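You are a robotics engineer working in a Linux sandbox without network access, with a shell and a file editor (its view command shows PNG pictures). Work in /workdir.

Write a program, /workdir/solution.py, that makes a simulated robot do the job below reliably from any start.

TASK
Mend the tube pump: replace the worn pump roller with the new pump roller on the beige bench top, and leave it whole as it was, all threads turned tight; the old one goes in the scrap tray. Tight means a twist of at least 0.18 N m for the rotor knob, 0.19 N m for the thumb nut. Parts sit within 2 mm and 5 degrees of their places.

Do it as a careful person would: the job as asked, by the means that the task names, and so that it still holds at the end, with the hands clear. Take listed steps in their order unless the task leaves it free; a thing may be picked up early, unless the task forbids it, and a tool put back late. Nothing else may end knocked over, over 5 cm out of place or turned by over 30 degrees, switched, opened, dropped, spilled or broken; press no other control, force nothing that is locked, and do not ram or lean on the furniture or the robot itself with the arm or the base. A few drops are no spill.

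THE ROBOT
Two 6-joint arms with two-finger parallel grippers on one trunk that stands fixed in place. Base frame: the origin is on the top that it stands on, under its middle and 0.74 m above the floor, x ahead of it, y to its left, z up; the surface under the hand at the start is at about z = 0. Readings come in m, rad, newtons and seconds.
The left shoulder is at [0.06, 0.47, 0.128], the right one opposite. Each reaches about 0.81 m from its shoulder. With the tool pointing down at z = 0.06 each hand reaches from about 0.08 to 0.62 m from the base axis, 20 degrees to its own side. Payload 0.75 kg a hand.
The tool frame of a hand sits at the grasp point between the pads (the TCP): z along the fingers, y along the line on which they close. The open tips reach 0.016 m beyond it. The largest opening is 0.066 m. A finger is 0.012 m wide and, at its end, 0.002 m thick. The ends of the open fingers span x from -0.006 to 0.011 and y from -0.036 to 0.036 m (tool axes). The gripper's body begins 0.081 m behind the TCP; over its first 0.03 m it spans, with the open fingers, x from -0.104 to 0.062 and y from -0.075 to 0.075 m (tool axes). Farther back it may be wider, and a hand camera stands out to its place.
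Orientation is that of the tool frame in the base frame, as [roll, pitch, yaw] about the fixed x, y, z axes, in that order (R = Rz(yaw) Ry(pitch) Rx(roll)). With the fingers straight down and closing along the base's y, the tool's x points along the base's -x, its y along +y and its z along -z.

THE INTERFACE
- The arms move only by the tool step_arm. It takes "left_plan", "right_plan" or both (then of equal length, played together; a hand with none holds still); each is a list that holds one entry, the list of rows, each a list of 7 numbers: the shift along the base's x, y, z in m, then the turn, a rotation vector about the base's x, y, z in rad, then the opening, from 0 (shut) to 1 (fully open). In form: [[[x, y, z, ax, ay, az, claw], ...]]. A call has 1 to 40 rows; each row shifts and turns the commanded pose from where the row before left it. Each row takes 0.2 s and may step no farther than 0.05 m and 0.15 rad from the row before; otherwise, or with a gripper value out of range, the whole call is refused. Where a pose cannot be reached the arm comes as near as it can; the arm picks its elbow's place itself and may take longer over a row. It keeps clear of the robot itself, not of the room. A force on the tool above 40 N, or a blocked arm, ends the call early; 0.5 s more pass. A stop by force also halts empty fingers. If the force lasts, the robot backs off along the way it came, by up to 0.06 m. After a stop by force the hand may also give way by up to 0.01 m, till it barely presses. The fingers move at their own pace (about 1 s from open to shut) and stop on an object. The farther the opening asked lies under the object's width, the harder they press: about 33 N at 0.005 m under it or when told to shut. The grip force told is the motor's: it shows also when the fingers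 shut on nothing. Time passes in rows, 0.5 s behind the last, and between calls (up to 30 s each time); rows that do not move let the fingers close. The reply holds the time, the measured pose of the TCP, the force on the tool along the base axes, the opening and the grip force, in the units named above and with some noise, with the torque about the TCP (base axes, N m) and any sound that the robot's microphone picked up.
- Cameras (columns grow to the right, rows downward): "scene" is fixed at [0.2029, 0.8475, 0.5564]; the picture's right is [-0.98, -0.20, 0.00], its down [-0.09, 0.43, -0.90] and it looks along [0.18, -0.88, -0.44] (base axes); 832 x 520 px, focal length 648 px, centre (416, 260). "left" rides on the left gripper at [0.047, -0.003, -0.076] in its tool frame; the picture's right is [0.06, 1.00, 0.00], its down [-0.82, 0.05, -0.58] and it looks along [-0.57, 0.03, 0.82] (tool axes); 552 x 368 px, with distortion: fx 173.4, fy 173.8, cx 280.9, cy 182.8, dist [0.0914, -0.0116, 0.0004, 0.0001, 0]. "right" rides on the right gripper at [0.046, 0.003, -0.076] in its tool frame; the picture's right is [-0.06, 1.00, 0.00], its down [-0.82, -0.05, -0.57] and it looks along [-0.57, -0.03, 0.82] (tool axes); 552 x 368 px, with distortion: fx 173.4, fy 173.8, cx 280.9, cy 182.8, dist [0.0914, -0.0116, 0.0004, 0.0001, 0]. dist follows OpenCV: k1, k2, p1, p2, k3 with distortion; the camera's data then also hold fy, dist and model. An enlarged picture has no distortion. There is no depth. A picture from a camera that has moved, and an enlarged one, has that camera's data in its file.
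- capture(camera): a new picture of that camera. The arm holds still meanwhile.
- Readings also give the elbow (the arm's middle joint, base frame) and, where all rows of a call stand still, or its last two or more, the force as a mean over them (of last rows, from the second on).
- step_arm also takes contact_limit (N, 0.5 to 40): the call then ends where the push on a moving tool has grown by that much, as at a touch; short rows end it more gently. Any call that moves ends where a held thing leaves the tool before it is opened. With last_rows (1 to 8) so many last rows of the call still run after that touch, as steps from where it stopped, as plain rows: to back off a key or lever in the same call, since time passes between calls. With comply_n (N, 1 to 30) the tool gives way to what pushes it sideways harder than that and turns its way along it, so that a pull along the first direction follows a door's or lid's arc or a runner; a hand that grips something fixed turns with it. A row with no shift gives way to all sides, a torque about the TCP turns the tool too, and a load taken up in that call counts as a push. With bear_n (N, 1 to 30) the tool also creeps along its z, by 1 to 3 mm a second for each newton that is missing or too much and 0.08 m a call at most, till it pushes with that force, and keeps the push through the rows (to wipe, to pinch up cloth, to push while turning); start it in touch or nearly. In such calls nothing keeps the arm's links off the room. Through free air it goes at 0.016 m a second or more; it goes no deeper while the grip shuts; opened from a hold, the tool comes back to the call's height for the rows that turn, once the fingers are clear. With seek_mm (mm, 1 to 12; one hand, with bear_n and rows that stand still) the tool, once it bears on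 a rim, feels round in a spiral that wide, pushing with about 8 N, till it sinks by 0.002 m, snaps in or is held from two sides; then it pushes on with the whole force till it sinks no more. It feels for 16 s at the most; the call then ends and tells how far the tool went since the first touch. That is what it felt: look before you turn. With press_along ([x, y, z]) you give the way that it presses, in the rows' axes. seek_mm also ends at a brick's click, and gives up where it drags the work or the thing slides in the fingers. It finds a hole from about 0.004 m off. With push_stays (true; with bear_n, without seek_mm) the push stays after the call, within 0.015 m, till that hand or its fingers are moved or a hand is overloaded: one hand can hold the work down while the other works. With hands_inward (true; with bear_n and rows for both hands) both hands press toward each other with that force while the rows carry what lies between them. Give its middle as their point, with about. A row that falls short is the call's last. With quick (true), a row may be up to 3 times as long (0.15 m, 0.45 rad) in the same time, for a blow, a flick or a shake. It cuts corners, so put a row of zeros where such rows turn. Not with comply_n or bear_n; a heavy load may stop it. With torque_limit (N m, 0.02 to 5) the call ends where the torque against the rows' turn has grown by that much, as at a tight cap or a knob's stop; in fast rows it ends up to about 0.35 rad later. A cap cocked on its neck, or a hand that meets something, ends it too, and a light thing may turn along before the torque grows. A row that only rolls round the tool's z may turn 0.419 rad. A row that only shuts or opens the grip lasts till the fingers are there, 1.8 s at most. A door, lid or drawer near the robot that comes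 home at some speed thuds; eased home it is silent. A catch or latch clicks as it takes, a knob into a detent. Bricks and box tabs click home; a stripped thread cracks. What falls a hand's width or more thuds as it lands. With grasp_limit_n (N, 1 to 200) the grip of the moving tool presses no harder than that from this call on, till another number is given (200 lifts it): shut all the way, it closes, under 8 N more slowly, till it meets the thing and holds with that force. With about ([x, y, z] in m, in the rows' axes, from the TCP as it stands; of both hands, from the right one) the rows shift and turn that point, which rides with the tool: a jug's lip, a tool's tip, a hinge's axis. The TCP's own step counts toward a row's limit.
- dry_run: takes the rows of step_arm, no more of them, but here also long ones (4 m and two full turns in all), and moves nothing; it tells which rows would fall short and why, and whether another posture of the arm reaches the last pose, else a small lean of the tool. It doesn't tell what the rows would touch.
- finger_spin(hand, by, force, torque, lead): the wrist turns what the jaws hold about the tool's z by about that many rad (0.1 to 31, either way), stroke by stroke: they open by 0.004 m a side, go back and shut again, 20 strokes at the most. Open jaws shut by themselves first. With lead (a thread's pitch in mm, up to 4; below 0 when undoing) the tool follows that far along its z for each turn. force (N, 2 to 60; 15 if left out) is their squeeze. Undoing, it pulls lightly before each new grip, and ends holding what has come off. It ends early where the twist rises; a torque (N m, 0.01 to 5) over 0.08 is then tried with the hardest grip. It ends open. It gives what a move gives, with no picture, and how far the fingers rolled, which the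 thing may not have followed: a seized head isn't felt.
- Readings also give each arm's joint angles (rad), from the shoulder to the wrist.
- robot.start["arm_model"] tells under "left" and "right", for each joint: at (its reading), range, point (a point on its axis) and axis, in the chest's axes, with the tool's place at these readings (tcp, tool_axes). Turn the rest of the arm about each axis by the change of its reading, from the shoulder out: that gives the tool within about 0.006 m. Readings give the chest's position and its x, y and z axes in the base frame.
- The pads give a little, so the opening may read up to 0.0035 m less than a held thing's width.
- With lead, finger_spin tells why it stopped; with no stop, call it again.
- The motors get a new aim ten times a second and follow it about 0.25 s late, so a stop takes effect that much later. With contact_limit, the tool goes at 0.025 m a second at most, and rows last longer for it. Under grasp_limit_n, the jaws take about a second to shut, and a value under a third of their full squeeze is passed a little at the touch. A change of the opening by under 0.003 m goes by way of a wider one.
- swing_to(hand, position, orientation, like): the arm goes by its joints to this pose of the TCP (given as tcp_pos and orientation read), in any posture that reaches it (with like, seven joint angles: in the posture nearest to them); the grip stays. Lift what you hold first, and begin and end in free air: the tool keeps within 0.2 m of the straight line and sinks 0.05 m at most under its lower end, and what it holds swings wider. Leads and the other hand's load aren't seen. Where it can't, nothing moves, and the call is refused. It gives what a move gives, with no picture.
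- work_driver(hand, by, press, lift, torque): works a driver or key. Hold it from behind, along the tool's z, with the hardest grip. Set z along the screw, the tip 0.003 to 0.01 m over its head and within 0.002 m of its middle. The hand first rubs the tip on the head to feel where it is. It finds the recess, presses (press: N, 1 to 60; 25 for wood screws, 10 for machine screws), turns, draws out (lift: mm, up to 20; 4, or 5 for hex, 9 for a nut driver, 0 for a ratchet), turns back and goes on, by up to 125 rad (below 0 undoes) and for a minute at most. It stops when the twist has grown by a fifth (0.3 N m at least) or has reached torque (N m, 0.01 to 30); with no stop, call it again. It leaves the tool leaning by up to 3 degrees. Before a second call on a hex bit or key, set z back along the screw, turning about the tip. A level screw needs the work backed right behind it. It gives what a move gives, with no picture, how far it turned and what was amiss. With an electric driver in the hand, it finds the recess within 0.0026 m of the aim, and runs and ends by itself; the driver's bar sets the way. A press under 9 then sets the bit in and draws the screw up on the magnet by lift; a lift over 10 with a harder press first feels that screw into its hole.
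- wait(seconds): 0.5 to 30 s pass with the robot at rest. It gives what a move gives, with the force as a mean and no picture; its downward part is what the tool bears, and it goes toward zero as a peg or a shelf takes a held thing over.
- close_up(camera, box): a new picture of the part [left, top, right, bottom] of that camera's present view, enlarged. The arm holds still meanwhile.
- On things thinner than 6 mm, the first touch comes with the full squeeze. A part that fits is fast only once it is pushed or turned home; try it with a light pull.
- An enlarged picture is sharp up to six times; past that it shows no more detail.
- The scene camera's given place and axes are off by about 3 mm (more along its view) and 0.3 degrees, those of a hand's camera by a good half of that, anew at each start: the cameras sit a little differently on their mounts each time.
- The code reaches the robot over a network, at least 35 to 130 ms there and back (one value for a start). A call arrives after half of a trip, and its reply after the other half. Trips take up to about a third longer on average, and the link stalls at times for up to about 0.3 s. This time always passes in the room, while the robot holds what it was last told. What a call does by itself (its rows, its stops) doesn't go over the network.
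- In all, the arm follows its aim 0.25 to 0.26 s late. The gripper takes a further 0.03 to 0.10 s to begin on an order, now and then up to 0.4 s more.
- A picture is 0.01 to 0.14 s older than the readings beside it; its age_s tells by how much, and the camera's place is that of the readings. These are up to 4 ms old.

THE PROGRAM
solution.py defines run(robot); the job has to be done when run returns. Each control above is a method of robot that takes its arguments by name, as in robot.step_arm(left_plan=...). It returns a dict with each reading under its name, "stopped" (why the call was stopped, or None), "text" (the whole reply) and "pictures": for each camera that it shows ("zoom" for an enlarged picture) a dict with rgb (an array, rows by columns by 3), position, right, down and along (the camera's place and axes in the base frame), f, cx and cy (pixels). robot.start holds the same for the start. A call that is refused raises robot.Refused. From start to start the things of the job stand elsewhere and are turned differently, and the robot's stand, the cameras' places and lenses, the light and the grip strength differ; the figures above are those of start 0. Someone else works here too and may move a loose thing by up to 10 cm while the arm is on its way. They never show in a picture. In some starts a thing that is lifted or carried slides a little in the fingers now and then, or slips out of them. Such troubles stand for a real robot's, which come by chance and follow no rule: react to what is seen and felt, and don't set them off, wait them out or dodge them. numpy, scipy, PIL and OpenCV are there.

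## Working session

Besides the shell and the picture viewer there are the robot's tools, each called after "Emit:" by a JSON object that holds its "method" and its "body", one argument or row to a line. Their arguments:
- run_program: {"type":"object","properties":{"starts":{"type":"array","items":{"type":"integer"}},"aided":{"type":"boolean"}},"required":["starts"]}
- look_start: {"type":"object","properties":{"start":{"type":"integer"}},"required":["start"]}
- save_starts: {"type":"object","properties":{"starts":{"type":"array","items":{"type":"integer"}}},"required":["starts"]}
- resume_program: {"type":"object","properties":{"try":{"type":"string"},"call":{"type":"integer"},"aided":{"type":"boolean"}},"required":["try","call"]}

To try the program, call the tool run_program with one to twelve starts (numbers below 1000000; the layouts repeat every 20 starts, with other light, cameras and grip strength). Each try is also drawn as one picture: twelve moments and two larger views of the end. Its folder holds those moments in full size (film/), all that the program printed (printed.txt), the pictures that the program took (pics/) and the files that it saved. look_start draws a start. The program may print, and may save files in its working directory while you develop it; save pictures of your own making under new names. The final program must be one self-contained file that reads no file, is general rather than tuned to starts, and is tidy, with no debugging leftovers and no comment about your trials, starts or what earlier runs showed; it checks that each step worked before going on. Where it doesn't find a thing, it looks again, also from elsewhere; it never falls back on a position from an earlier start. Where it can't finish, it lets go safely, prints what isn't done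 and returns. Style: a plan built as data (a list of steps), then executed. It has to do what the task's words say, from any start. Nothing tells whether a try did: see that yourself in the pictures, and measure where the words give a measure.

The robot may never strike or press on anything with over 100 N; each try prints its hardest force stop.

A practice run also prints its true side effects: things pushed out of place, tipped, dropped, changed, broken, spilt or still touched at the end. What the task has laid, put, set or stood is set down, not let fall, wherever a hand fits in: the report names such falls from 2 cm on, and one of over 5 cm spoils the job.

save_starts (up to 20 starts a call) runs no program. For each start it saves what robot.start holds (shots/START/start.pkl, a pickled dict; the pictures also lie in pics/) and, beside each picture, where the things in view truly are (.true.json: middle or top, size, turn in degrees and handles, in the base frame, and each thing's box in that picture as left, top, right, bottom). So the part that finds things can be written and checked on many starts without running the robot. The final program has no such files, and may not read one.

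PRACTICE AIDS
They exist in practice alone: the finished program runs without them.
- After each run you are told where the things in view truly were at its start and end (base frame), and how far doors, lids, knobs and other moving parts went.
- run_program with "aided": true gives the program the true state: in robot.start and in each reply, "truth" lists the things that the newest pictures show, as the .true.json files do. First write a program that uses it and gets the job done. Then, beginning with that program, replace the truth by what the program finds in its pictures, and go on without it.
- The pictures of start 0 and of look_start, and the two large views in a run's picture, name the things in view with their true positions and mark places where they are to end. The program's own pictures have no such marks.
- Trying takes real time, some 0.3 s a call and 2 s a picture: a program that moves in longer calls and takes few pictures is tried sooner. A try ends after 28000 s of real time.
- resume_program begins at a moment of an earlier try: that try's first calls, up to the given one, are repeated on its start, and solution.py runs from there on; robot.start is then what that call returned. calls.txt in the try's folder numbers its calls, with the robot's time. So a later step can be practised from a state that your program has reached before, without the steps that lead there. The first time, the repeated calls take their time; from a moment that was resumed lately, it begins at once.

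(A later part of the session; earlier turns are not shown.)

```bash
cd /workdir; cat dev/p1_geom.py dev/p2_vision.py
```

```text
"""Mend the tube pump: take it apart, swap the worn roller for the new one, and put it together again.

The hand cameras find the pump, the tray and the loose parts by fitting their known outlines to the edges in the
pictures; the same fits calibrate the arms. PLAN, at the end of the file, lists the steps. Each step checks its result
by sight or by feel, and if it did not work, it is tried again after a fresh look round.

Poses are 4 x 4 matrices in the base frame, unless said otherwise. Units are metres, radians and newtons.
"""

import contextlib
import copy
import re
from dataclasses import dataclass, replace

import cv2
import numpy as np
from scipy.optimize import least_squares
from scipy.spatial.transform import Rotation

inv, norm = np.linalg.inv, np.linalg.norm
UP = np.array([0.0, 0.0, 1.0])


class Trouble(Exception):
    """A step did not work."""


class Moved(Trouble):
    """A loose part is seen to lie otherwise than was thought."""


# ---------------------------------------------------------------- geometry

def frame(place=(0, 0, 0), turn=(0, 0, 0)):
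    """Pose matrix from a position and a rotation vector."""
    pose = np.eye(4)
    pose[:3, :3] = cv2.Rodrigues(np.array(turn, float))[0]
    pose[:3, 3] = place
    return pose


def upright(x, y, z=0.0, yaw=0.0):
    return frame((x, y, z), (0, 0, yaw))


def shifted(pose, shift):
    return frame(shift) @ pose


def at_height(pose, z):
    return shifted(pose, UP * (z - pose[2, 3]))


def swivelled(pose, yaw):
    """The pose, turned where it stands about the vertical."""
    return upright(*pose[:3, 3], yaw) @ shifted(pose, -pose[:3, 3])


def apply(pose, points):
    return np.asarray(points, float) @ pose[:3, :3].T + pose[:3, 3]


def between(start, goal):
    """Shift and rotation vector, along the base axes, that lead from one pose to another."""
    turn = Rotation.from_matrix(goal[:3, :3] @ start[:3, :3].T).as_rotvec()
    return goal[:3, 3] - start[:3, 3], turn


def tilt(pose):
    return np.arccos(np.clip(pose[2, 2], -1, 1))


def bearing(way):
    return np.arctan2(way[1], way[0])


def heading(pose):
    return bearing(pose[:, 0])


def wrapped(angle, period=2 * np.pi):
    return (angle + period / 2) % period - period / 2


def pointing_down(place, yaw=0.0, lean=0.0):
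    """Tool pose with the camera facing along `yaw`; `lean` tips the wrist to the camera's side."""
    return frame(place, (0, 0, yaw)) @ frame(turn=(0, -lean, 0)) @ np.diag([-1.0, 1, -1, 1])


def facing(tool):
    """The yaw along which a tool's camera faces."""
    return np.arctan2(-tool[0, 1], tool[1, 1])


def block(low, high, rounding=0.0):
    """Corner points of a box with rounded edges."""
    ways = np.array([(i, j, 3 - i - j) for i in range(4) for j in range(4 - i)], float)
    ways /= norm(ways, axis=1, keepdims=True)
    middle, half = np.add(low, high) / 2, np.subtract(high, low) / 2
    signs = [(x, y, z) for x in (-1, 1) for y in (-1, 1) for z in (-1, 1)]
    return np.vstack([middle + np.array(s) * (half - rounding + rounding * ways) for s in signs])


def ring(radius, z, x=0.0, y=0.0, count=48):
    angle = np.arange(count) * 2 * np.pi / count
    return np.c_[x + radius * np.cos(angle), y + radius * np.sin(angle), np.full(count, z)]


def drum(radius, foot, top, bevel=0.0, x=0.0, y=0.0):
    """Corner points of an upright cylinder with bevelled rims."""
    rims = ((radius - bevel, foot), (radius, foot + bevel), (radius, top - bevel), (radius - bevel, top))
    return np.vstack([ring(r, z, x, y) for r, z in rims])


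# ---------------------------------------------------------------- fitting outlines to pictures

BENCH_COLOUR = np.array([190.0, 178.0, 148.0])
HAZE = np.array([49.0, 58.0, 58.0])    # the light that the clear guard adds to what is seen through it
CLIPPED = 250                          # the level from which a colour channel is overexposed
FINGER_TIP = np.array([(0.01325, 0.0235, -0.02), (0.00835, 0.0016, 0.016), (0.00835, -0.0001, 0.016),
                       (-0.00167, -0.0001, 0.016), (-0.01115, 0.0025, -0.01)])
FINGER_BACK = np.array([(-0.024, 0.006, -0.045), (-0.024, 0.045, -0.045), (0.015, 0.045, -0.035)])


def tealness(rgb):
    return (rgb[..., 1] + rgb[..., 2] - 2 * rgb[..., 0]) / (rgb.sum(-1) + 30)


def redness(rgb):
    return (rgb[..., 0] - rgb[..., 1]) / (rgb.sum(-1) + 30)


def blueness(rgb):
    return rgb[..., 2] / (rgb.sum(-1) + 1)


def off_beige(rgb):
    """How far a colour's hue lies from the bench's."""
    return norm(rgb / (rgb.sum(-1, keepdims=True) + 1) - BENCH_COLOUR / BENCH_COLOUR.sum(), axis=-1)


def is_beige(rgb):
    return (off_beige(rgb) < 0.022) & (rgb.sum(-1) > 0.45 * BENCH_COLOUR.sum())


def is_red(rgb):
    return (redness(rgb) > 0.17) & (rgb[..., 1] < 1.25 * rgb[..., 2])


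def is_black(rgb):
    return (rgb.max(-1) < np.where(blueness(rgb) > 0.29, 105, 60)) & (abs(tealness(rgb)) < 0.15)


def is_orange(rgb):
    return (redness(rgb) > 0.13) & (rgb[..., 1] > 1.25 * rgb[..., 2]) & (rgb[..., 0] > 120)


def is_brown(rgb):
    return (redness(rgb) > 0.055) & (rgb[..., 1] > 1.15 * rgb[..., 2]) & (rgb[..., 0] < 160)


def is_tinted(rgb):
    return (tealness(rgb) > -0.068) & (tealness(rgb) < 0.2) & (rgb.max(-1) > 80) & (rgb.max(-1) < 215)


def is_white(rgb):
    return (blueness(rgb) > 0.308) & (abs(tealness(rgb)) < 0.06) & (rgb.min(-1) > 130)


def restored(rgb, clipped):
    """Colours with their overexposed green and red made up from the blue, in such a way that the bench is beige."""
    red, green, blue = np.moveaxis(rgb, -1, 0)
    green = np.maximum(green, clipped[..., 1] * 1.2 * blue)
    red = np.maximum(red, clipped[..., 0] * 0.89 * green ** 2 / (blue + 1))
    return np.float32(np.dstack([red, green, blue]))


def sample(image, pixels):
    grid = np.asarray(pixels, np.float32).reshape(len(pixels), -1, 2)
    found = cv2.remap(image, grid, None, cv2.INTER_LINEAR, borderMode=cv2.BORDER_REPLICATE)
    return found.reshape(pixels.shape[:-1] + image.shape[2:])


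class View:
    """An undistorted picture with the pose of its camera."""

    def __init__(self, picture, camera, gains):
        self.rgb = (picture["rgb"] * gains).astype(np.float32)
        self.height, self.width = self.rgb.shape[:2]
        self.focal = picture["f"]
        self.centre = np.array([picture["cx"], picture["cy"]]) - 0.5
        self.camera = camera
        self.hidden = np.zeros((self.height, self.width), np.uint8)

    def project(self, points):
        local = apply(inv(self.camera), points)
        return local[..., :2] / np.maximum(local[..., 2:], 0.005) * self.focal + self.centre

    def on_level(self, pixels, z):
        """Where the rays through these pixels meet the level z."""
        flat = (np.asarray(pixels, float) - self.centre) / self.focal
        rays = np.concatenate([flat, np.ones_like(flat[..., :1])], -1) @ self.camera[:3, :3].T
        return self.camera[:3, 3] + rays * (z - self.camera[2, 3]) / np.minimum(rays[..., 2:], -1e-3)

    def nearest(self, pixels):
        """Row and column of the pixel nearest to each of these."""
        columns, rows = np.moveaxis(np.clip(pixels + 0.5, 0, (self.width - 1, self.height - 1)).astype(int), -1, 0)
        return rows, columns

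    def shows(self, pixels, margin=3):
        u, v = pixels[..., 0], pixels[..., 1]
        inside = (u > margin) & (u < self.width - 1 - margin) & (v > margin) & (v < self.height - 1 - margin)
        return inside & (self.hidden[self.nearest(pixels)] == 0)

    def cover(self, points, grow=0):
        """Mask of the pixels that a convex body takes up."""
        mask = np.zeros_like(self.hidden)
        hull = cv2.convexHull(np.clip(self.project(points), -5000, 5000).round().astype(np.int32))
        cv2.fillConvexPoly(mask, hull, 1)
        if grow:
            cv2.polylines(mask, [hull], True, int(grow > 0), 2 * abs(grow))
        return mask

    def hide(self, points, grow=4):
        self.hidden |= self.cover(points, grow)

    def outline(self, points, spacing=4.0):
        """Points along the silhouette of a convex body, with their outward normals in the picture."""
        pixels = self.project(points)
        first = cv2.convexHull(pixels.astype(np.float32), returnPoints=False)[:, 0]
        second = np.roll(first, -1)
        sides = pixels[second] - pixels[first]
        lengths = norm(sides, axis=1) + 1e-9
        marks = np.r_[0, np.cumsum(lengths)]
        along = np.arange(0, min(marks[-1], 20000) - 1e-6, spacing)
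        side = np.searchsorted(marks, along, side="right") - 1
        share = ((along - marks[side]) / lengths[side])[:, None]
        normals = np.c_[sides[side, 1], -sides[side, 0]] / lengths[side, None]
        return points[first[side]] * (1 - share) + points[second[side]] * share, normals


# Edge rules: from the colours just inside and just outside of an edge, how well it suits a body.

def teal_on_white(inner, outer):
    suits = (tealness(inner) > 0.07) & (tealness(outer) < tealness(inner) - 0.04)
    return (outer[..., 0] - inner[..., 0]) * suits


def white_on_teal(inner, outer):
    return teal_on_white(outer, inner)


def darker(inner, outer):
    contrast = np.maximum(outer.max(-1) - inner.max(-1), 200 * (tealness(outer) - tealness(inner)))
    return contrast * (tealness(inner) < 0.1)


def dark(inner, outer):
    """Black plastic, whose gloss is a neutral grey, whereas a shadow on the bench is brownish."""
    return darker(inner, outer) * (inner.max(-1) < np.where(blueness(inner) > 0.305, 145, 100))


def brown(inner, outer):
    return darker(inner, outer) * (inner.max(-1) < 178)


def orange(inner, outer):
    return 400 * (redness(inner) - redness(outer)) * (redness(inner) > 0.09)


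def tinted(inner, outer):
    return 900 * (np.minimum(tealness(inner), 0) - np.minimum(tealness(outer), 0))


def hazy(inner, outer):
    haze = inner - 0.56 * outer
    glow = np.clip(haze @ HAZE / (HAZE @ HAZE), 0.6, 1.3)[..., None]
    return np.maximum(tinted(inner, outer), norm(inner - outer, axis=-1) - 1.5 * norm(haze - glow * HAZE, axis=-1))


def white(inner, outer):
    return 0.5 * (inner[..., 2] - outer[..., 2]) + 0.4 * tinted(inner, outer)


def find_edges(view, pixels, normals, rule, reach):
    """Offset along each normal to the best edge within reach, and that edge's strength."""
    steps = np.arange(-reach - 4, reach + 4.1, 0.5)
    line = pixels[:, None] + normals[:, None] * steps[None, :, None]
    across = normals[:, None, ::-1] * (-1, 1)
    colours = sum(sample(view.rgb, line + k * across) for k in (-1, 0, 1)) / 3
    wide = rule(colours[:, :-8], colours[:, 8:])
    steps = steps[4:-4]
    sharp = norm(colours[:, 6:-2] - colours[:, 2:-6], axis=-1)
    score = np.sqrt(np.maximum(wide, 0) * sharp) * (1 - 0.4 * (steps / (reach + 2)) ** 2)
    best, row = np.argmax(score[:, 4:-4], axis=1) + 4, np.arange(len(pixels))
    near = best[:, None] + np.arange(-2, 3)
    peak = near[row, np.argmax(sharp[row[:, None], near], axis=1)]
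    before, at, after = (sharp[row, peak + k] for k in (-2, 0, 2))
    fine = np.clip(0.5 * (before - after) / np.minimum(before - 2 * at + after, -1e-6), -0.6, 0.6)
    return steps[peak] + fine, wide[row, best]


class Silhouette:
    """Edge source for a thing made of convex bodies.

    An upright hole (radius, top, x, y) shows only clear of the bench, where the one rim is seen through the other.
    """

    def __init__(self, rule, *bodies, holes=()):
        self.rule, self.bodies, self.holes = rule, bodies, holes

    def __call__(self, view, pose):
        placed = [apply(pose, points) for points in self.bodies]
        for points in placed:
            rim, normals = view.outline(points)
            pixels = view.project(rim)
            keep = view.shows(pixels)
            for other in placed:
                if other is not points:
                    keep &= sample(view.cover(other, 2), pixels) == 0
            yield rim[keep], normals[keep], self.rule
        for radius, top, x, y in self.holes if pose[2, 3] > 0.02 else ():
            rims = [apply(pose, ring(radius, z, x, y)) for z in (0, top)]
            for near, far in (rims, rims[::-1]):
                rim, normals = view.outline(near, 3)
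                pixels = view.project(rim)
                keep = view.shows(pixels) & (sample(view.cover(far), pixels) > 0)
                yield rim[keep], -normals[keep], self.rule


def finger_edges(gap):
    """Edge source for the two fingertips, in the tool's frame."""
    def source(view, pose):
        for side in (-1, 1):
            corners = apply(pose, (FINGER_TIP + (0, gap / 2, 0)) * (1, side, 1))
            pixels = view.project(corners)
            for first, low, high in ((0, 0.5, 0.9), (2, 0.15, 0.85), (3, 0.1, 0.6)):
                way = pixels[first + 1] - pixels[first]
                normal = side * np.array([-way[1], way[0]]) / norm(way)
                share = np.linspace(low, high, 16)[:, None]
                yield corners[first] + share * (corners[first + 1] - corners[first]), np.tile(normal, (16, 1)), dark
    return source


class Fit:
    """A body's pose, refined until its edges lie on those in the pictures.

    `freedom` holds how far the pose may be off along and about its own axes. `share` is the part
    of the visible outline that was found in place, `count` the number of those edge points.
    """

    def __init__(self, views, source, pose, freedom, reaches=(8, 5, 3, 2), strength=14):
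        freedom = np.maximum(freedom, 1e-7)
        self.pose, self.share, self.count = pose, 0.0, 0
        change = np.zeros(6)
        for reach in reaches:
            slopes, offsets, total = [np.zeros((0, 6))], [np.zeros(0)], 0
            for view in views:
                for points, normals, rule in source(view, self.pose):
                    if len(points):
                        offset, found = find_edges(view, view.project(points), normals, rule, reach)
                        slopes.append(self._slopes(view, points, normals)[found > strength])
                        offsets.append(offset[found > strength])
                        total += len(points)
            slopes, offsets, step = np.vstack(slopes), np.concatenate(offsets), np.zeros(6)
            for width in np.linspace(reach, 0.3 + reach / 8, 6):
                weights = 1 / (1 + ((offsets - slopes @ step) / width) ** 2) ** 2
                stiffness = slopes.T @ (slopes * weights[:, None]) + np.diag(freedom ** -2.0)
                step = np.linalg.solve(stiffness, slopes.T @ (weights * offsets) - change / freedom ** 2)
            change += step
            self.pose = self.pose @ frame(step[:3], step[3:])
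            self.count = int(np.sum(abs(offsets - slopes @ step) < 1.2))
            self.share = self.count / max(total, 1)

    def _slopes(self, view, points, normals):
        """How far each edge point moves along its normal as the pose changes."""
        local = apply(inv(view.camera), points)
        flat = local[:, :2] / local[:, 2:]
        pull = np.c_[normals, -np.sum(normals * flat, axis=1)] * view.focal / local[:, 2:]
        pull = pull @ view.camera[:3, :3].T @ self.pose[:3, :3]
        return np.c_[pull, np.cross(apply(inv(self.pose), points), pull)]


# ---------------------------------------------------------------- searching pictures for a thing in any pose

CORNER_WAYS, NORMALS = (ring(1, 0, count=32)[first::2, :2].astype(np.float32) for first in (0, 1))


class Evidence:
    """How much each pixel of a view looks like a thing's outline, for each way that the outline may face."""

    def __init__(self, view, edges, colour):
        self.view, self.bodies = view, [np.float32(body[::4].T) for body in edges.bodies]
        self.colour = cv2.blur(np.float32(colour(view.rgb)), (5, 5))
        self.pixels = np.dstack(np.meshgrid(np.arange(view.width), np.arange(view.height)))
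        beside = [sample(cv2.GaussianBlur(view.rgb, (0, 0), 0.8), self.pixels + 2 * normal) for normal in NORMALS]
        self.distances = []
        for index in range(len(NORMALS)):
            outer, left, inner, right = (beside[index - turn] for turn in (0, 4, 8, 12))
            edge = (edges.rule(inner, outer) > 14) & (2 * norm(left - right, axis=-1) < norm(inner - outer, axis=-1))
            self.distances.append(cv2.distanceTransform(np.uint8(~edge | (view.hidden > 0)), cv2.DIST_L2, 3))

    def vote(self, points):
        """How far the view shows the thing's colour at each of these points."""
        pixels = self.view.project(points)
        return np.where(self.view.shows(pixels), self.colour[self.view.nearest(pixels)], 0.3)

    def maps(self, blur):
        """The worth of an outline at each pixel: near a fitting edge, in little clutter, with the colour inside."""
        width, maps = blur * self.view.focal, []
        for normal, distance in zip(NORMALS, self.distances):
            near = np.maximum(1 - distance / width, 0)
            colour = sample(self.colour, self.pixels - normal * (width / 2 + 3))
            maps.append(near - 0.5 * cv2.blur(near, (int(4 * width + 15),) * 2) - 0.3 * (1 - colour))
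        return np.where(self.view.shows(self.pixels), maps, 0.1)

    def polygon(self, body, poses):
        """The corners of a convex body's outline in the picture, for each of many poses."""
        local = np.float32(inv(self.view.camera) @ poses)
        points = local[:, :3, :3] @ body + local[:, :3, 3:]
        flat = points[:, :2] / np.maximum(points[:, 2:], 0.005)
        corners = np.take_along_axis(flat, np.argmax(CORNER_WAYS @ flat, axis=2)[:, None], 2).swapaxes(1, 2)
        return corners * self.view.focal + self.view.centre

    def likeness(self, poses, blur):
        """The mean worth of the thing's outline in each of many poses."""
        maps, scores = self.maps(blur), []
        for batch in np.array_split(poses, len(poses) // 1000 + 1):
            polygons, worth, length = [self.polygon(body, batch) for body in self.bodies], 0, 0
            for corners in polygons:
                sides = np.roll(corners, -1, axis=1) - corners
                pixels = corners + np.linspace(0.1, 0.9, 5)[:, None, None, None] * sides
                weights = np.broadcast_to(norm(sides, axis=-1), pixels.shape[:-1])
                for other in polygons:
                    if other is not corners:
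                        extent = np.sum(other * CORNER_WAYS, -1)[:, None]
                        weights = weights * np.any(pixels @ CORNER_WAYS.T > extent, -1)
                worth += np.sum(weights * maps[(np.arange(len(NORMALS)), *self.view.nearest(pixels))], axis=(0, 2))
                length += np.sum(weights, axis=(0, 2))
            scores.append(worth / length)
        return np.concatenate(scores)


def climb(score, places, turns, stride, rng, climbers=200, tries=20):
    """The best (score, place, turn) reached from the likeliest of many guesses, by ever finer random steps."""
    best = np.argsort(-score(places, turns, 0.03))[:climbers]
    for spread in np.geomspace(1, 0.15, 10):
        steps = spread * rng.normal(size=(climbers * tries, 6)) * rng.random((climbers * tries, 1))
        steps[::tries] = 0
        origins = np.repeat(best, tries)
        places = places[origins] + stride * steps[:, :3]
        turns = Rotation.from_rotvec(0.35 * steps[:, 3:]) * turns[origins]
        scores = score(places, turns, 0.003 + 0.027 * spread)
        best = scores.reshape(climbers, tries).argmax(1) + tries * np.arange(climbers)
    top = int(scores.argmax())
    return scores[top], places[top], turns[top]
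```

```bash
cd /workdir; cat dev/p3_arm.py dev/p4_bench.py
```

```text
# ---------------------------------------------------------------- the arms

JOINTS = [0, 1, 3, 4, 5, 6]   # the joints that move, among those that are read
WIDEST = 0.066                # the largest opening of the fingers
WRIST = 0.2                   # from the wrist to the tool
REACH = 0.598                 # from the shoulder to the wrist, at most
FULL_STROKE = 2.85            # how far the last joint is rolled, either way

# Sections through a hand: the tool's z, from x, to x, and the finger's thickness or the housing's half width.
FINGER_SECTIONS = [(0.016, -0.002, 0.008, 0.002), (0.007, -0.005, 0.009, 0.007), (-0.002, -0.008, 0.011, 0.012),
                   (-0.02, -0.015, 0.016, 0.022), (-0.04, -0.025, 0.025, 0.028), (-0.06, -0.025, 0.025, 0.03)]
HOUSING_SECTIONS = [(-0.077, -0.03, 0.03, 0.075), (-0.07, 0.03, 0.068, 0.022), (-0.098, -0.115, -0.03, 0.026),
                    (-0.118, -0.12, -0.1, 0.026), (-0.14, -0.125, -0.1, 0.026)]


def hand_points(gap):
    """Points on the underside of a hand (fingers, rail, camera, rear housing and wrist), in the tool's frame."""
    points = []
    for z, low, high, thick in FINGER_SECTIONS:
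        across = gap / 2 + np.linspace(0, thick, 4)
        points += [(x, side * y, z) for x in (low, high) for y in across for side in (-1, 1)]
    for z, low, high, half in HOUSING_SECTIONS:
        across = np.linspace(-half, half, int(half / 0.005))
        points += [(x, y, z) for x in np.arange(low, high + 0.003, 0.0095) for y in across]
    return np.vstack([points] + [ring(0.05, z, count=12) for z in (-0.13, -0.17, -0.21, -0.25)])


def camera_of(picture):
    pose = frame(picture["position"])
    pose[:3, :3] = Rotation.from_matrix(np.array([picture[k] for k in ("right", "down", "along")]).T).as_matrix()
    return pose


class Arm:
    """One arm with its camera. Poses are true ones: the readings, corrected by what the camera saw."""

    def __init__(self, robot, readings, side):
        self.robot, self.readings, self.side = robot, readings, side
        model, chest = robot.start["arm_model"][side], np.array(robot.start["chest position"])
        self.rest, self.limits = np.array(model["at"])[JOINTS], np.array(model["range"])[JOINTS]
        self.axes = np.array(model["axis"])[JOINTS]
        self.axes /= norm(self.axes, axis=1, keepdims=True)
        self.pivots = np.array(model["point"])[JOINTS] + chest
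        self.rest_pose = frame(np.array(model["tcp"]) + chest)
        self.rest_pose[:3, :3] = Rotation.from_matrix(np.array(model["tool_axes"]).T).as_matrix()
        self.shoulder = self.pivots[1]
        self.lens = {k: v for k, v in robot.start["pictures"][side].items() if k != "rgb"}
        self.size = robot.start["pictures"][side]["rgb"].shape[1::-1]
        self.given_mount = inv(self.read_pose) @ camera_of(self.lens)
        self.mount, self.trued = self.given_mount, False
        self.offsets = np.zeros(6)
        self.gains, self.dazzled = np.ones(3), False   # a dazzled camera overexposes the bench
        self.claw = 1.0
        self.roll_axis, self.anchored = -UP, False
        self.dead_ends = []   # poses of the tool that have led nowhere
        self.winding = np.sign(self.axes[5] @ self.rest_pose[:3, 2])
        self.sign = np.sign(self.shoulder[1])
        self.home = pointing_down((0.15, self.sign * 0.35, 0.32))

    # -- readings and kinematics

    def reading(self, name):
        return np.array(self.readings[f"{self.side}_{name}"])

    @property
    def joints(self):
        return self.reading("joint angles")[JOINTS]

    @property
    def wound(self):
        """The angle of the last joint, counted the way that drives a thread in."""
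        return self.winding * self.joints[5]

    @property
    def gap(self):
        return float(self.reading("finger_gap"))

    @property
    def force(self):
        return self.reading("ft_force")

    @property
    def twist(self):
        """The torque with which the hand drives a thread in."""
        return -float(self.reading("torque") @ self.read_pose[:3, 2])

    @property
    def read_pose(self):
        pose = frame(self.reading("tcp_pos"))
        pose[:3, :3] = Rotation.from_euler("xyz", self.reading("orientation")).as_matrix()
        return pose

    @property
    def pose(self):
        return self.correction(self.joints, self.offsets) @ self.read_pose

    def correction(self, joints, offsets):
        return self.forward(joints + offsets)[0] @ inv(self.forward(joints)[0])

    def forward(self, joints):
        """Tool pose and Jacobian at these joint angles."""
        carried, axes, pivots = np.eye(4), [], []
        for axis, pivot, angle in zip(self.axes, self.pivots, joints - self.rest):
            axes.append(carried[:3, :3] @ axis)
            pivots.append(apply(carried, pivot))
            turn = frame(turn=axis * angle)
            turn[:3, 3] = pivot - turn[:3, :3] @ pivot
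            carried = carried @ turn
        pose = carried @ self.rest_pose
        return pose, np.c_[np.cross(axes, pose[:3, 3] - np.array(pivots)), axes].T

    def solve(self, pose):
        """Joint readings at which the tool truly has this pose, or None. The last joint's limits are not heeded."""
        joints = self.rest.copy()
        for _ in range(40 if self.stretch(pose) < REACH + 0.004 else 0):
            now, jacobian = self.forward(joints)
            error = np.concatenate(between(now, pose))
            if norm(error) < 2e-5:
                joints = wrapped(joints - self.offsets)
                inside = (joints > self.limits[:, 0] + 0.08) & (joints < self.limits[:, 1] - 0.08)
                return joints if inside[:5].all() else None
            step = jacobian.T @ np.linalg.solve(jacobian @ jacobian.T + 1e-5 * np.eye(6), error)
            joints += step / max(1, abs(step).max() / 0.5)
        return None

    def stretch(self, pose):
        return norm(apply(pose, (0, 0, -WRIST)) - self.shoulder)

    def within_reach(self, pose, point=(0, 0, 0)):
        """The pose, leant about `point` of the tool toward the shoulder as far as the arm needs to reach it."""
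        pivot, leant = frame(apply(pose, point)), pose
        for _ in range(150):
            if self.stretch(leant) < REACH and self.solve(leant) is not None:
                return leant
            hinge = np.cross(self.shoulder - leant[:3, 3], leant[:3, 2])
            leant = pivot @ frame(turn=0.005 * hinge / norm(hinge)) @ inv(pivot) @ leant
        raise Trouble(f"the {self.side} arm cannot reach {pose[:3, 3].round(3)}")

    # -- moving

    def call(self, control, **arguments):
        reply = getattr(self.robot, control)(**arguments)
        self.readings.update({k: v for k, v in reply.items() if k.startswith(("left_", "right_"))})
        return reply

    def rows(self, shift, turn=(0, 0, 0), pace=0.045):
        count = int(max(1, np.ceil(norm(shift) / pace), np.ceil(norm(turn) / 0.145)))
        return [[*(np.r_[shift, turn] / count).tolist(), self.claw]] * count

    def play(self, rows, **options):
        """Run rows, also those after one that falls short, and keep track of the commanded roll axis.

        False if a twist ended them early.
        """
        for _ in range(len(rows) // 40 + 8):
            reply = self.call("step_arm", **{f"{self.side}_plan": [rows[:40]]}, **options)
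            short = re.search(r"out of reach.*?row (\d+)", reply["text"])
            for row in rows[:40]:
                self.roll_axis = frame(turn=row[3:6])[:3, :3] @ self.roll_axis
            if short or reply["stopped"]:
                self.roll_axis, self.anchored = self.read_pose[:3, 2], False
            if reply["stopped"]:
                if "torque" in reply["stopped"]:
                    return False
                if "left the tool" not in reply["stopped"]:
                    self.dead_ends.append(self.pose)
                raise Trouble(reply["stopped"])
            rows = rows[int(short[1]) if short else 40:]
            if not rows:
                return True
        raise Trouble(f"the {self.side} arm cannot go that way")

    def anchor(self):
        """In free air, command the present pose outright, so that the commanded roll axis is known exactly."""
        if not self.anchored:
            sag = 0.03 * (norm(self.pose[:2, 3] - self.shoulder[:2]) - 0.2)
            pose = self.read_pose @ inv(self.pose) @ self.within_reach(shifted(self.pose, UP * sag))
            with contextlib.suppress(self.robot.Refused):
                self.call("swing_to", hand=self.side, position=pose[:3, 3].tolist(),
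                          orientation=Rotation.from_matrix(pose[:3, :3]).as_euler("xyz").tolist(),
                          like=self.reading("joint angles").tolist())
                self.roll_axis, self.anchored = pose[:3, 2], True

    def roll(self, angle, pace=0.41, rise=0.0, **options):
        """Turn the last joint alone; a positive angle drives a thread in."""
        count = int(max(1, np.ceil(abs(angle) / pace)))
        row = [0, 0, rise / count, *(self.roll_axis * angle / count).tolist(), self.claw]
        return self.play([row] * count, **options)

    def roll_to(self, wound, **options):
        return self.roll(wound - self.wound, **options)

    def nudge(self, shift, turn=(0, 0, 0), pace=0.02, **options):
        return self.play(self.rows(shift, turn, pace), **options)

    def travel(self, *goals, pace=0.03, **options):
        """Along straight lines through these poses, rolling the way that the wrist allows."""
        route = [self.joints]
        for goal in goals:
            start, end = route[-1], self.solve(self.within_reach(goal))
            if abs(wrapped(end[5] - start[5])) < 0.45:
                end[5] = start[5] + wrapped(end[5] - start[5])
            end[5] = np.clip(end[5], -FULL_STROKE - 0.05, FULL_STROKE + 0.05)
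            origin = self.forward(start + self.offsets)[0]
            shift, turn = between(origin, goal)
            count = int(max(norm(shift) / pace, norm(turn) / 0.135, abs(end - start)[5] / 0.2)) + 1
            for share in np.arange(1, count + 1) / count:
                guess = start + share * (end - start)
                pose = self.forward(guess + self.offsets)[0]
                pose[:3, 3] = origin[:3, 3] + share * shift
                route.append(self.solve(self.within_reach(pose)))
        poses = [self.forward(joints)[0] for joints in route]
        return self.play([row for pair in zip(poses, poses[1:]) for row in self.rows(*between(*pair))], **options)

    def rise(self, height):
        """Go straight up by this much, making up for what the joints swallow."""
        level = self.pose[2, 3] + height
        for _ in range(3):
            if self.pose[2, 3] < level - 0.003:
                self.travel(at_height(self.pose, level), pace=0.01)

    def rock(self):
        """Sway the tool a little along and about each axis, to ease a jam."""
        ways = np.diag([0.003, 0.003, 0, 0.025, 0.025, 0.06])[[0, 1, 3, 4, 5]]
        self.play([[*(sign * way).tolist(), self.claw] for way in ways for sign in (1, 0, -1, -1, 0, 1)])

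    def correction_step(self, pose, point):
        """Shift and turn that bring `point` of the tool to where it is at this pose.

        The last millimetres sideways are made by tipping the wrist, whose steps are finer than the arm's.
        """
        now, pose = self.pose, self.within_reach(pose, point)
        miss, turn = apply(pose, point) - apply(now, point), between(now, pose)[1]
        lever = apply(now, point) - apply(now, (0, 0, -WRIST))
        tip = np.cross(lever, miss * (1, 1, 0)) / (lever @ lever) * (norm(miss[:2]) > 0.00025)
        if norm((turn - tip)[:2]) > 0.022 or now[2, 2] > -0.9:
            return between(now, pose)
        return UP * (miss - np.cross(tip, lever))[2] + np.cross(tip, now[:3, 2] * WRIST), tip + UP * turn[2]

    def settle(self, pose, point=(0, 0, 0), slack=0.0006, slack_z=0.003, slack_yaw=0.05, tries=7):
        """Correct the command until `point` of the tool is where it is at this pose, unless something is in the way.

        The arm rises and sinks in jerks, so its height is corrected only in part, and only where it has to be.
        Returns what is still missing.
        """
        pose, owed = self.within_reach(pose, point), np.zeros(3)
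        for attempt in range(tries + 1):
            now = self.pose
            miss, turn = apply(pose, point) - apply(now, point), between(now, pose)[1]
            level = abs(miss[2]) < slack_z
            if level and norm(miss[:2]) < slack and norm(turn[:2]) < 0.028 and abs(turn[2]) < slack_yaw:
                break
            if norm(owed) > 0.006 and norm(self.force) > 10:
                self.nudge(-owed)
                break
            if attempt < tries:
                shift, turn = self.correction_step(shifted(pose, -UP * miss[2] * (1 if level else 0.3)), point)
                self.nudge(shift, turn)
                owed += shift - between(now, self.pose)[0]
        if norm(miss) > 0.012:
            self.dead_ends.append(pose)
            raise Trouble(f"the {self.side} hand is held up")
        return miss

    def set_gap(self, gap, **options):
        self.claw = float(np.clip(gap / WIDEST, 0, 1))
        return self.nudge((0, 0, 0), **options)

    # -- looking

    def raw_pixels(self, points):
        local = apply(inv(self.pose @ self.mount), points)
        flat = np.clip(local[:, :2] / np.maximum(local[:, 2:], 0.01), -1.6, 1.6)
        square = np.sum(flat ** 2, axis=1, keepdims=True)
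        k1, k2 = self.lens.get("dist", (0, 0))[:2]
        return flat * (1 + k1 * square + k2 * square ** 2) * self.lens["f"] + (self.lens["cx"], self.lens["cy"])

    def shoot(self, points=None, margin=12):
        """A picture enlarged to just hold these points, or of the whole view, with the readings that go with it."""
        size = np.array(self.size)
        low, high = np.zeros(2), size
        if points is not None:
            pixels = np.clip(self.raw_pixels(points), 0, size)
            span = size * np.clip(np.max((np.ptp(pixels, axis=0) + 2 * margin) / size), 1 / 5, 1)
            low = np.clip((pixels.min(0) + pixels.max(0) - span) / 2, 0, size - span)
            high = low + span
        reply = self.call("close_up", camera=self.side, box=[int(round(v)) for v in (*low, *high)])
        return reply["pictures"]["zoom"], self.joints, self.gap

    def develop(self, shot):
        """The view that a shot gives with the present calibration."""
        picture, joints, gap = shot
        read_pose = camera_of(picture) @ inv(self.given_mount)
        tool = self.correction(joints, self.offsets) @ read_pose
        view = View(picture, tool @ self.mount, self.gains)
        view.tool, view.read_pose, view.joints = tool, read_pose, joints
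        if self.dazzled:
            view.rgb = restored(view.rgb, picture["rgb"] > CLIPPED)
        for side in (-1, 1):
            view.hide(apply(tool, (np.vstack([FINGER_TIP, FINGER_BACK]) + (0, gap / 2, 0)) * (1, side, 1)))
        return view

    def look(self, points=None, margin=12):
        return self.develop(self.shoot(points, margin))

    def calibrate_colours(self, shots):
        """The colour balance, from the beige of the bench, which takes up most of the ground round the arm's foot.

        A dazzled camera shows that beige only in the shade.
        """
        self.gains, self.dazzled = np.ones(3), False
        ground = np.vstack([ring(radius, 0, 0.15, self.sign * 0.2, 200) for radius in (0.05, 0.1, 0.15)])
        views = [self.develop(shot) for shot in shots]
        near = np.vstack([sample(view.rgb, view.project(ground))[view.shows(view.project(ground))] for view in views])
        bench, pixels = np.median(near, axis=0), np.vstack([view.rgb[:150:3, ::3].reshape(-1, 3) for view in views])
        self.gains, self.dazzled = BENCH_COLOUR / bench, bool(bench[1] > CLIPPED)
        pixels = pixels[pixels @ self.gains > 0.45 * BENCH_COLOUR.sum()]
        if self.dazzled:
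            shade = np.median(pixels[(pixels.max(1) < CLIPPED) & (pixels[:, 1] > 1.05 * pixels[:, 2])], axis=0)
            self.gains = BENCH_COLOUR / shade * shade[2] / bench[2]
        else:
            for width in (0.03, 0.02):
                self.gains = BENCH_COLOUR / np.median(pixels[off_beige(pixels * self.gains) < width], axis=0)

    def calibrate_mount(self):
        """The camera's place on the hand, from the fingertips in its picture."""
        view = self.look(apply(self.pose, [(0.016, -0.045, 0.016), (-0.012, 0.045, 0)]))
        fit = Fit([view], finger_edges(self.gap), view.tool, [0.004] * 3 + [0] * 3, (30, 20, 10, 5, 3), 40)
        if fit.share > 0.6:
            self.mount = inv(fit.pose) @ view.camera


def calibrate_joints(sightings):
    """Set the arms' joint offsets from sightings (arm, view, fit) of the pump, and return its pose."""
    arms, pump = list({arm: None for arm, _, _ in sightings}), sightings[0][2].pose
    usual = np.radians([1, 1, 1, 3, 3, 3])

    def misfit(values):
        errors = [values[3:] / np.tile(usual, len(arms))]
        for arm, view, fit in sightings:
            offsets = values[3:].reshape(-1, 6)[arms.index(arm)]
            camera = arm.correction(view.joints, offsets) @ view.read_pose @ arm.mount
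            shift, turn = between(camera, upright(values[0], values[1], 0, values[2]) @ inv(fit.pose) @ view.camera)
            errors += [shift / 0.001, turn / 0.004]
        return np.concatenate(errors)

    values = least_squares(misfit, np.r_[pump[:2, 3], heading(pump), np.zeros(6 * len(arms))], loss="soft_l1").x
    if abs(values[3:]).max() > 0.2:
        raise Trouble("the sightings of the pump do not agree")
    for arm, offsets in zip(arms, values[3:].reshape(-1, 6)):
        arm.offsets = offsets
    return upright(values[0], values[1], 0, values[2])


# ---------------------------------------------------------------- the pump, the tray and the bench

CELL = 0.004          # the spacing of a grid over the bench
CELLS = np.stack(np.meshgrid(np.arange(-0.12, 0.66, CELL), np.arange(-0.52, 0.52, CELL), indexing="ij"), -1)

# The pump in its own frame: the origin lies on the bench under the rotor, and its front faces along -y.
PLATE = block((-0.064, -0.05, 0.066), (0.064, 0.046, 0.072), 0.002)
CLAMPS = [block((x - 0.0075, -0.048, 0.071), (x + 0.0075, -0.038, 0.089), 0.001) for x in (-0.0315, 0.0315)]
PINS = [(0, -0.0185), (-0.016, 0.00925), (0.016, 0.00925)]
PUMP_PRISMS = [(0, 0, (0.07, 0.065), 0, 0.072), (0, 0, (0, 0), 0.036, 0.085), (0, 0, (0, 0), 0.004, 0.119),
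               *[(side * 0.05, 0, (0, 0), 0.006, 0.119) for side in (-1, 1)],
               *[(side * 0.0315, -0.043, (0.0075, 0.005), 0, 0.089) for side in (-1, 1)]]
PUMP_HULL = np.vstack([block((-0.07, -0.065, 0), (0.07, 0.065, 0.072)),
                       block((-0.063, -0.04, 0.1), (0.063, 0.04, 0.112)),
                       block((-0.063, -0.013, 0.1), (0.063, 0.013, 0.156))])

TRAY_HALF, TRAY_FLOOR, TRAY_RIM = np.array([0.055, 0.04]), 0.004, 0.028


def from_above(view, z):
    """The picture's colours on the bench grid at the level z, and which cells it shows."""
    pixels = view.project(np.dstack([CELLS, np.full(CELLS.shape[:2], z)]))
    return sample(view.rgb, pixels), view.shows(pixels)


def outside(points, pose, half):
    """Signed distance of points from an upright rectangle, seen from above."""
    beyond = abs((points[..., :2] - pose[:2, 3]) @ pose[:2, :2]) - half
    return norm(np.maximum(beyond, 0), axis=-1) + np.minimum(beyond.max(-1), 0)


def clearances(points, prisms):
    """Signed distances of points from each of some upright prisms: pose, half sides, radius of the corners, top."""
    return np.array([np.maximum(outside(points, pose, half) - radius, points[..., 2] - top)
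                     for pose, half, radius, top in prisms])


def depth(points, prisms):
    """How deep points lie in the bench or in one of the prisms."""
    return -np.minimum(points[..., 2], clearances(points, prisms).min(0))


def match_rectangle(evidence, half):
    """The upright pose at which a rectangle has most evidence just inside and least just outside."""
    around = np.stack(np.meshgrid(*[np.arange(-24, 25) * CELL] * 2, indexing="ij"), -1)
    best = (-np.inf, None)
    for yaw in np.radians(np.arange(0, 180, 5)):
        distance = outside(around, upright(0, 0, 0, yaw), half)
        inner, outer = (distance < -0.001) & (distance > -0.014), (distance > 0.002) & (distance < 0.012)
        score = cv2.filter2D(evidence, -1, inner / inner.sum() - outer / outer.sum(), borderType=cv2.BORDER_CONSTANT)
        if score.max() > best[0]:
            best = (score.max(), upright(*CELLS.reshape(-1, 2)[score.argmax()], 0, yaw))
    return best


def pump_edges(view, pose):
    """Edge source for the pump's teal plate and its two white clamps."""
    yield from Silhouette(teal_on_white, PLATE)(view, pose)
    for clamp in CLAMPS:
        yield from Silhouette(white_on_teal, clamp)(view, pose)


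def fit_pump(view, guess):
    return Fit([view], pump_edges, guess, [0.003] * 3 + [0.006] * 3, (12, 8, 4, 2), 22)


def find_pump(view):
    """How well the view shows the pump's teal plate, and a fit of the pump each way round."""
    colours, seen = from_above(view, 0.072)
    blue = (colours[..., 2] - colours[..., 1]) / (colours.sum(-1) + 30) > 0.07
    teal = np.clip(tealness(colours) / 0.08 - 1.0, 0, 1) * ~blue
    match, middle = match_rectangle((teal - 0.5) * seen, (0.064, 0.048))
    fits = [Fit([view], pump_edges, middle @ upright(0, 0, 0, yaw) @ frame((0, 0.002, 0)),
                [0.01] * 3 + [0.05] * 3, (12, 10, 6, 4, 3, 2), 22) for yaw in (0, np.pi)]
    return match, fits


def find_tray(view):
    """How well the view shows the red tray, and its pose."""
    colours, seen = from_above(view, TRAY_RIM - 0.004)
    red = np.clip(redness(colours) / 0.1 - 1.2, 0, 1)
    return match_rectangle((red - 0.5) * seen, TRAY_HALF)


def bare_bench(view):
    """The cells of the bench grid that the view shows to be empty."""
    colours, seen = from_above(view, 0.0)
    return seen & is_beige(colours)
```

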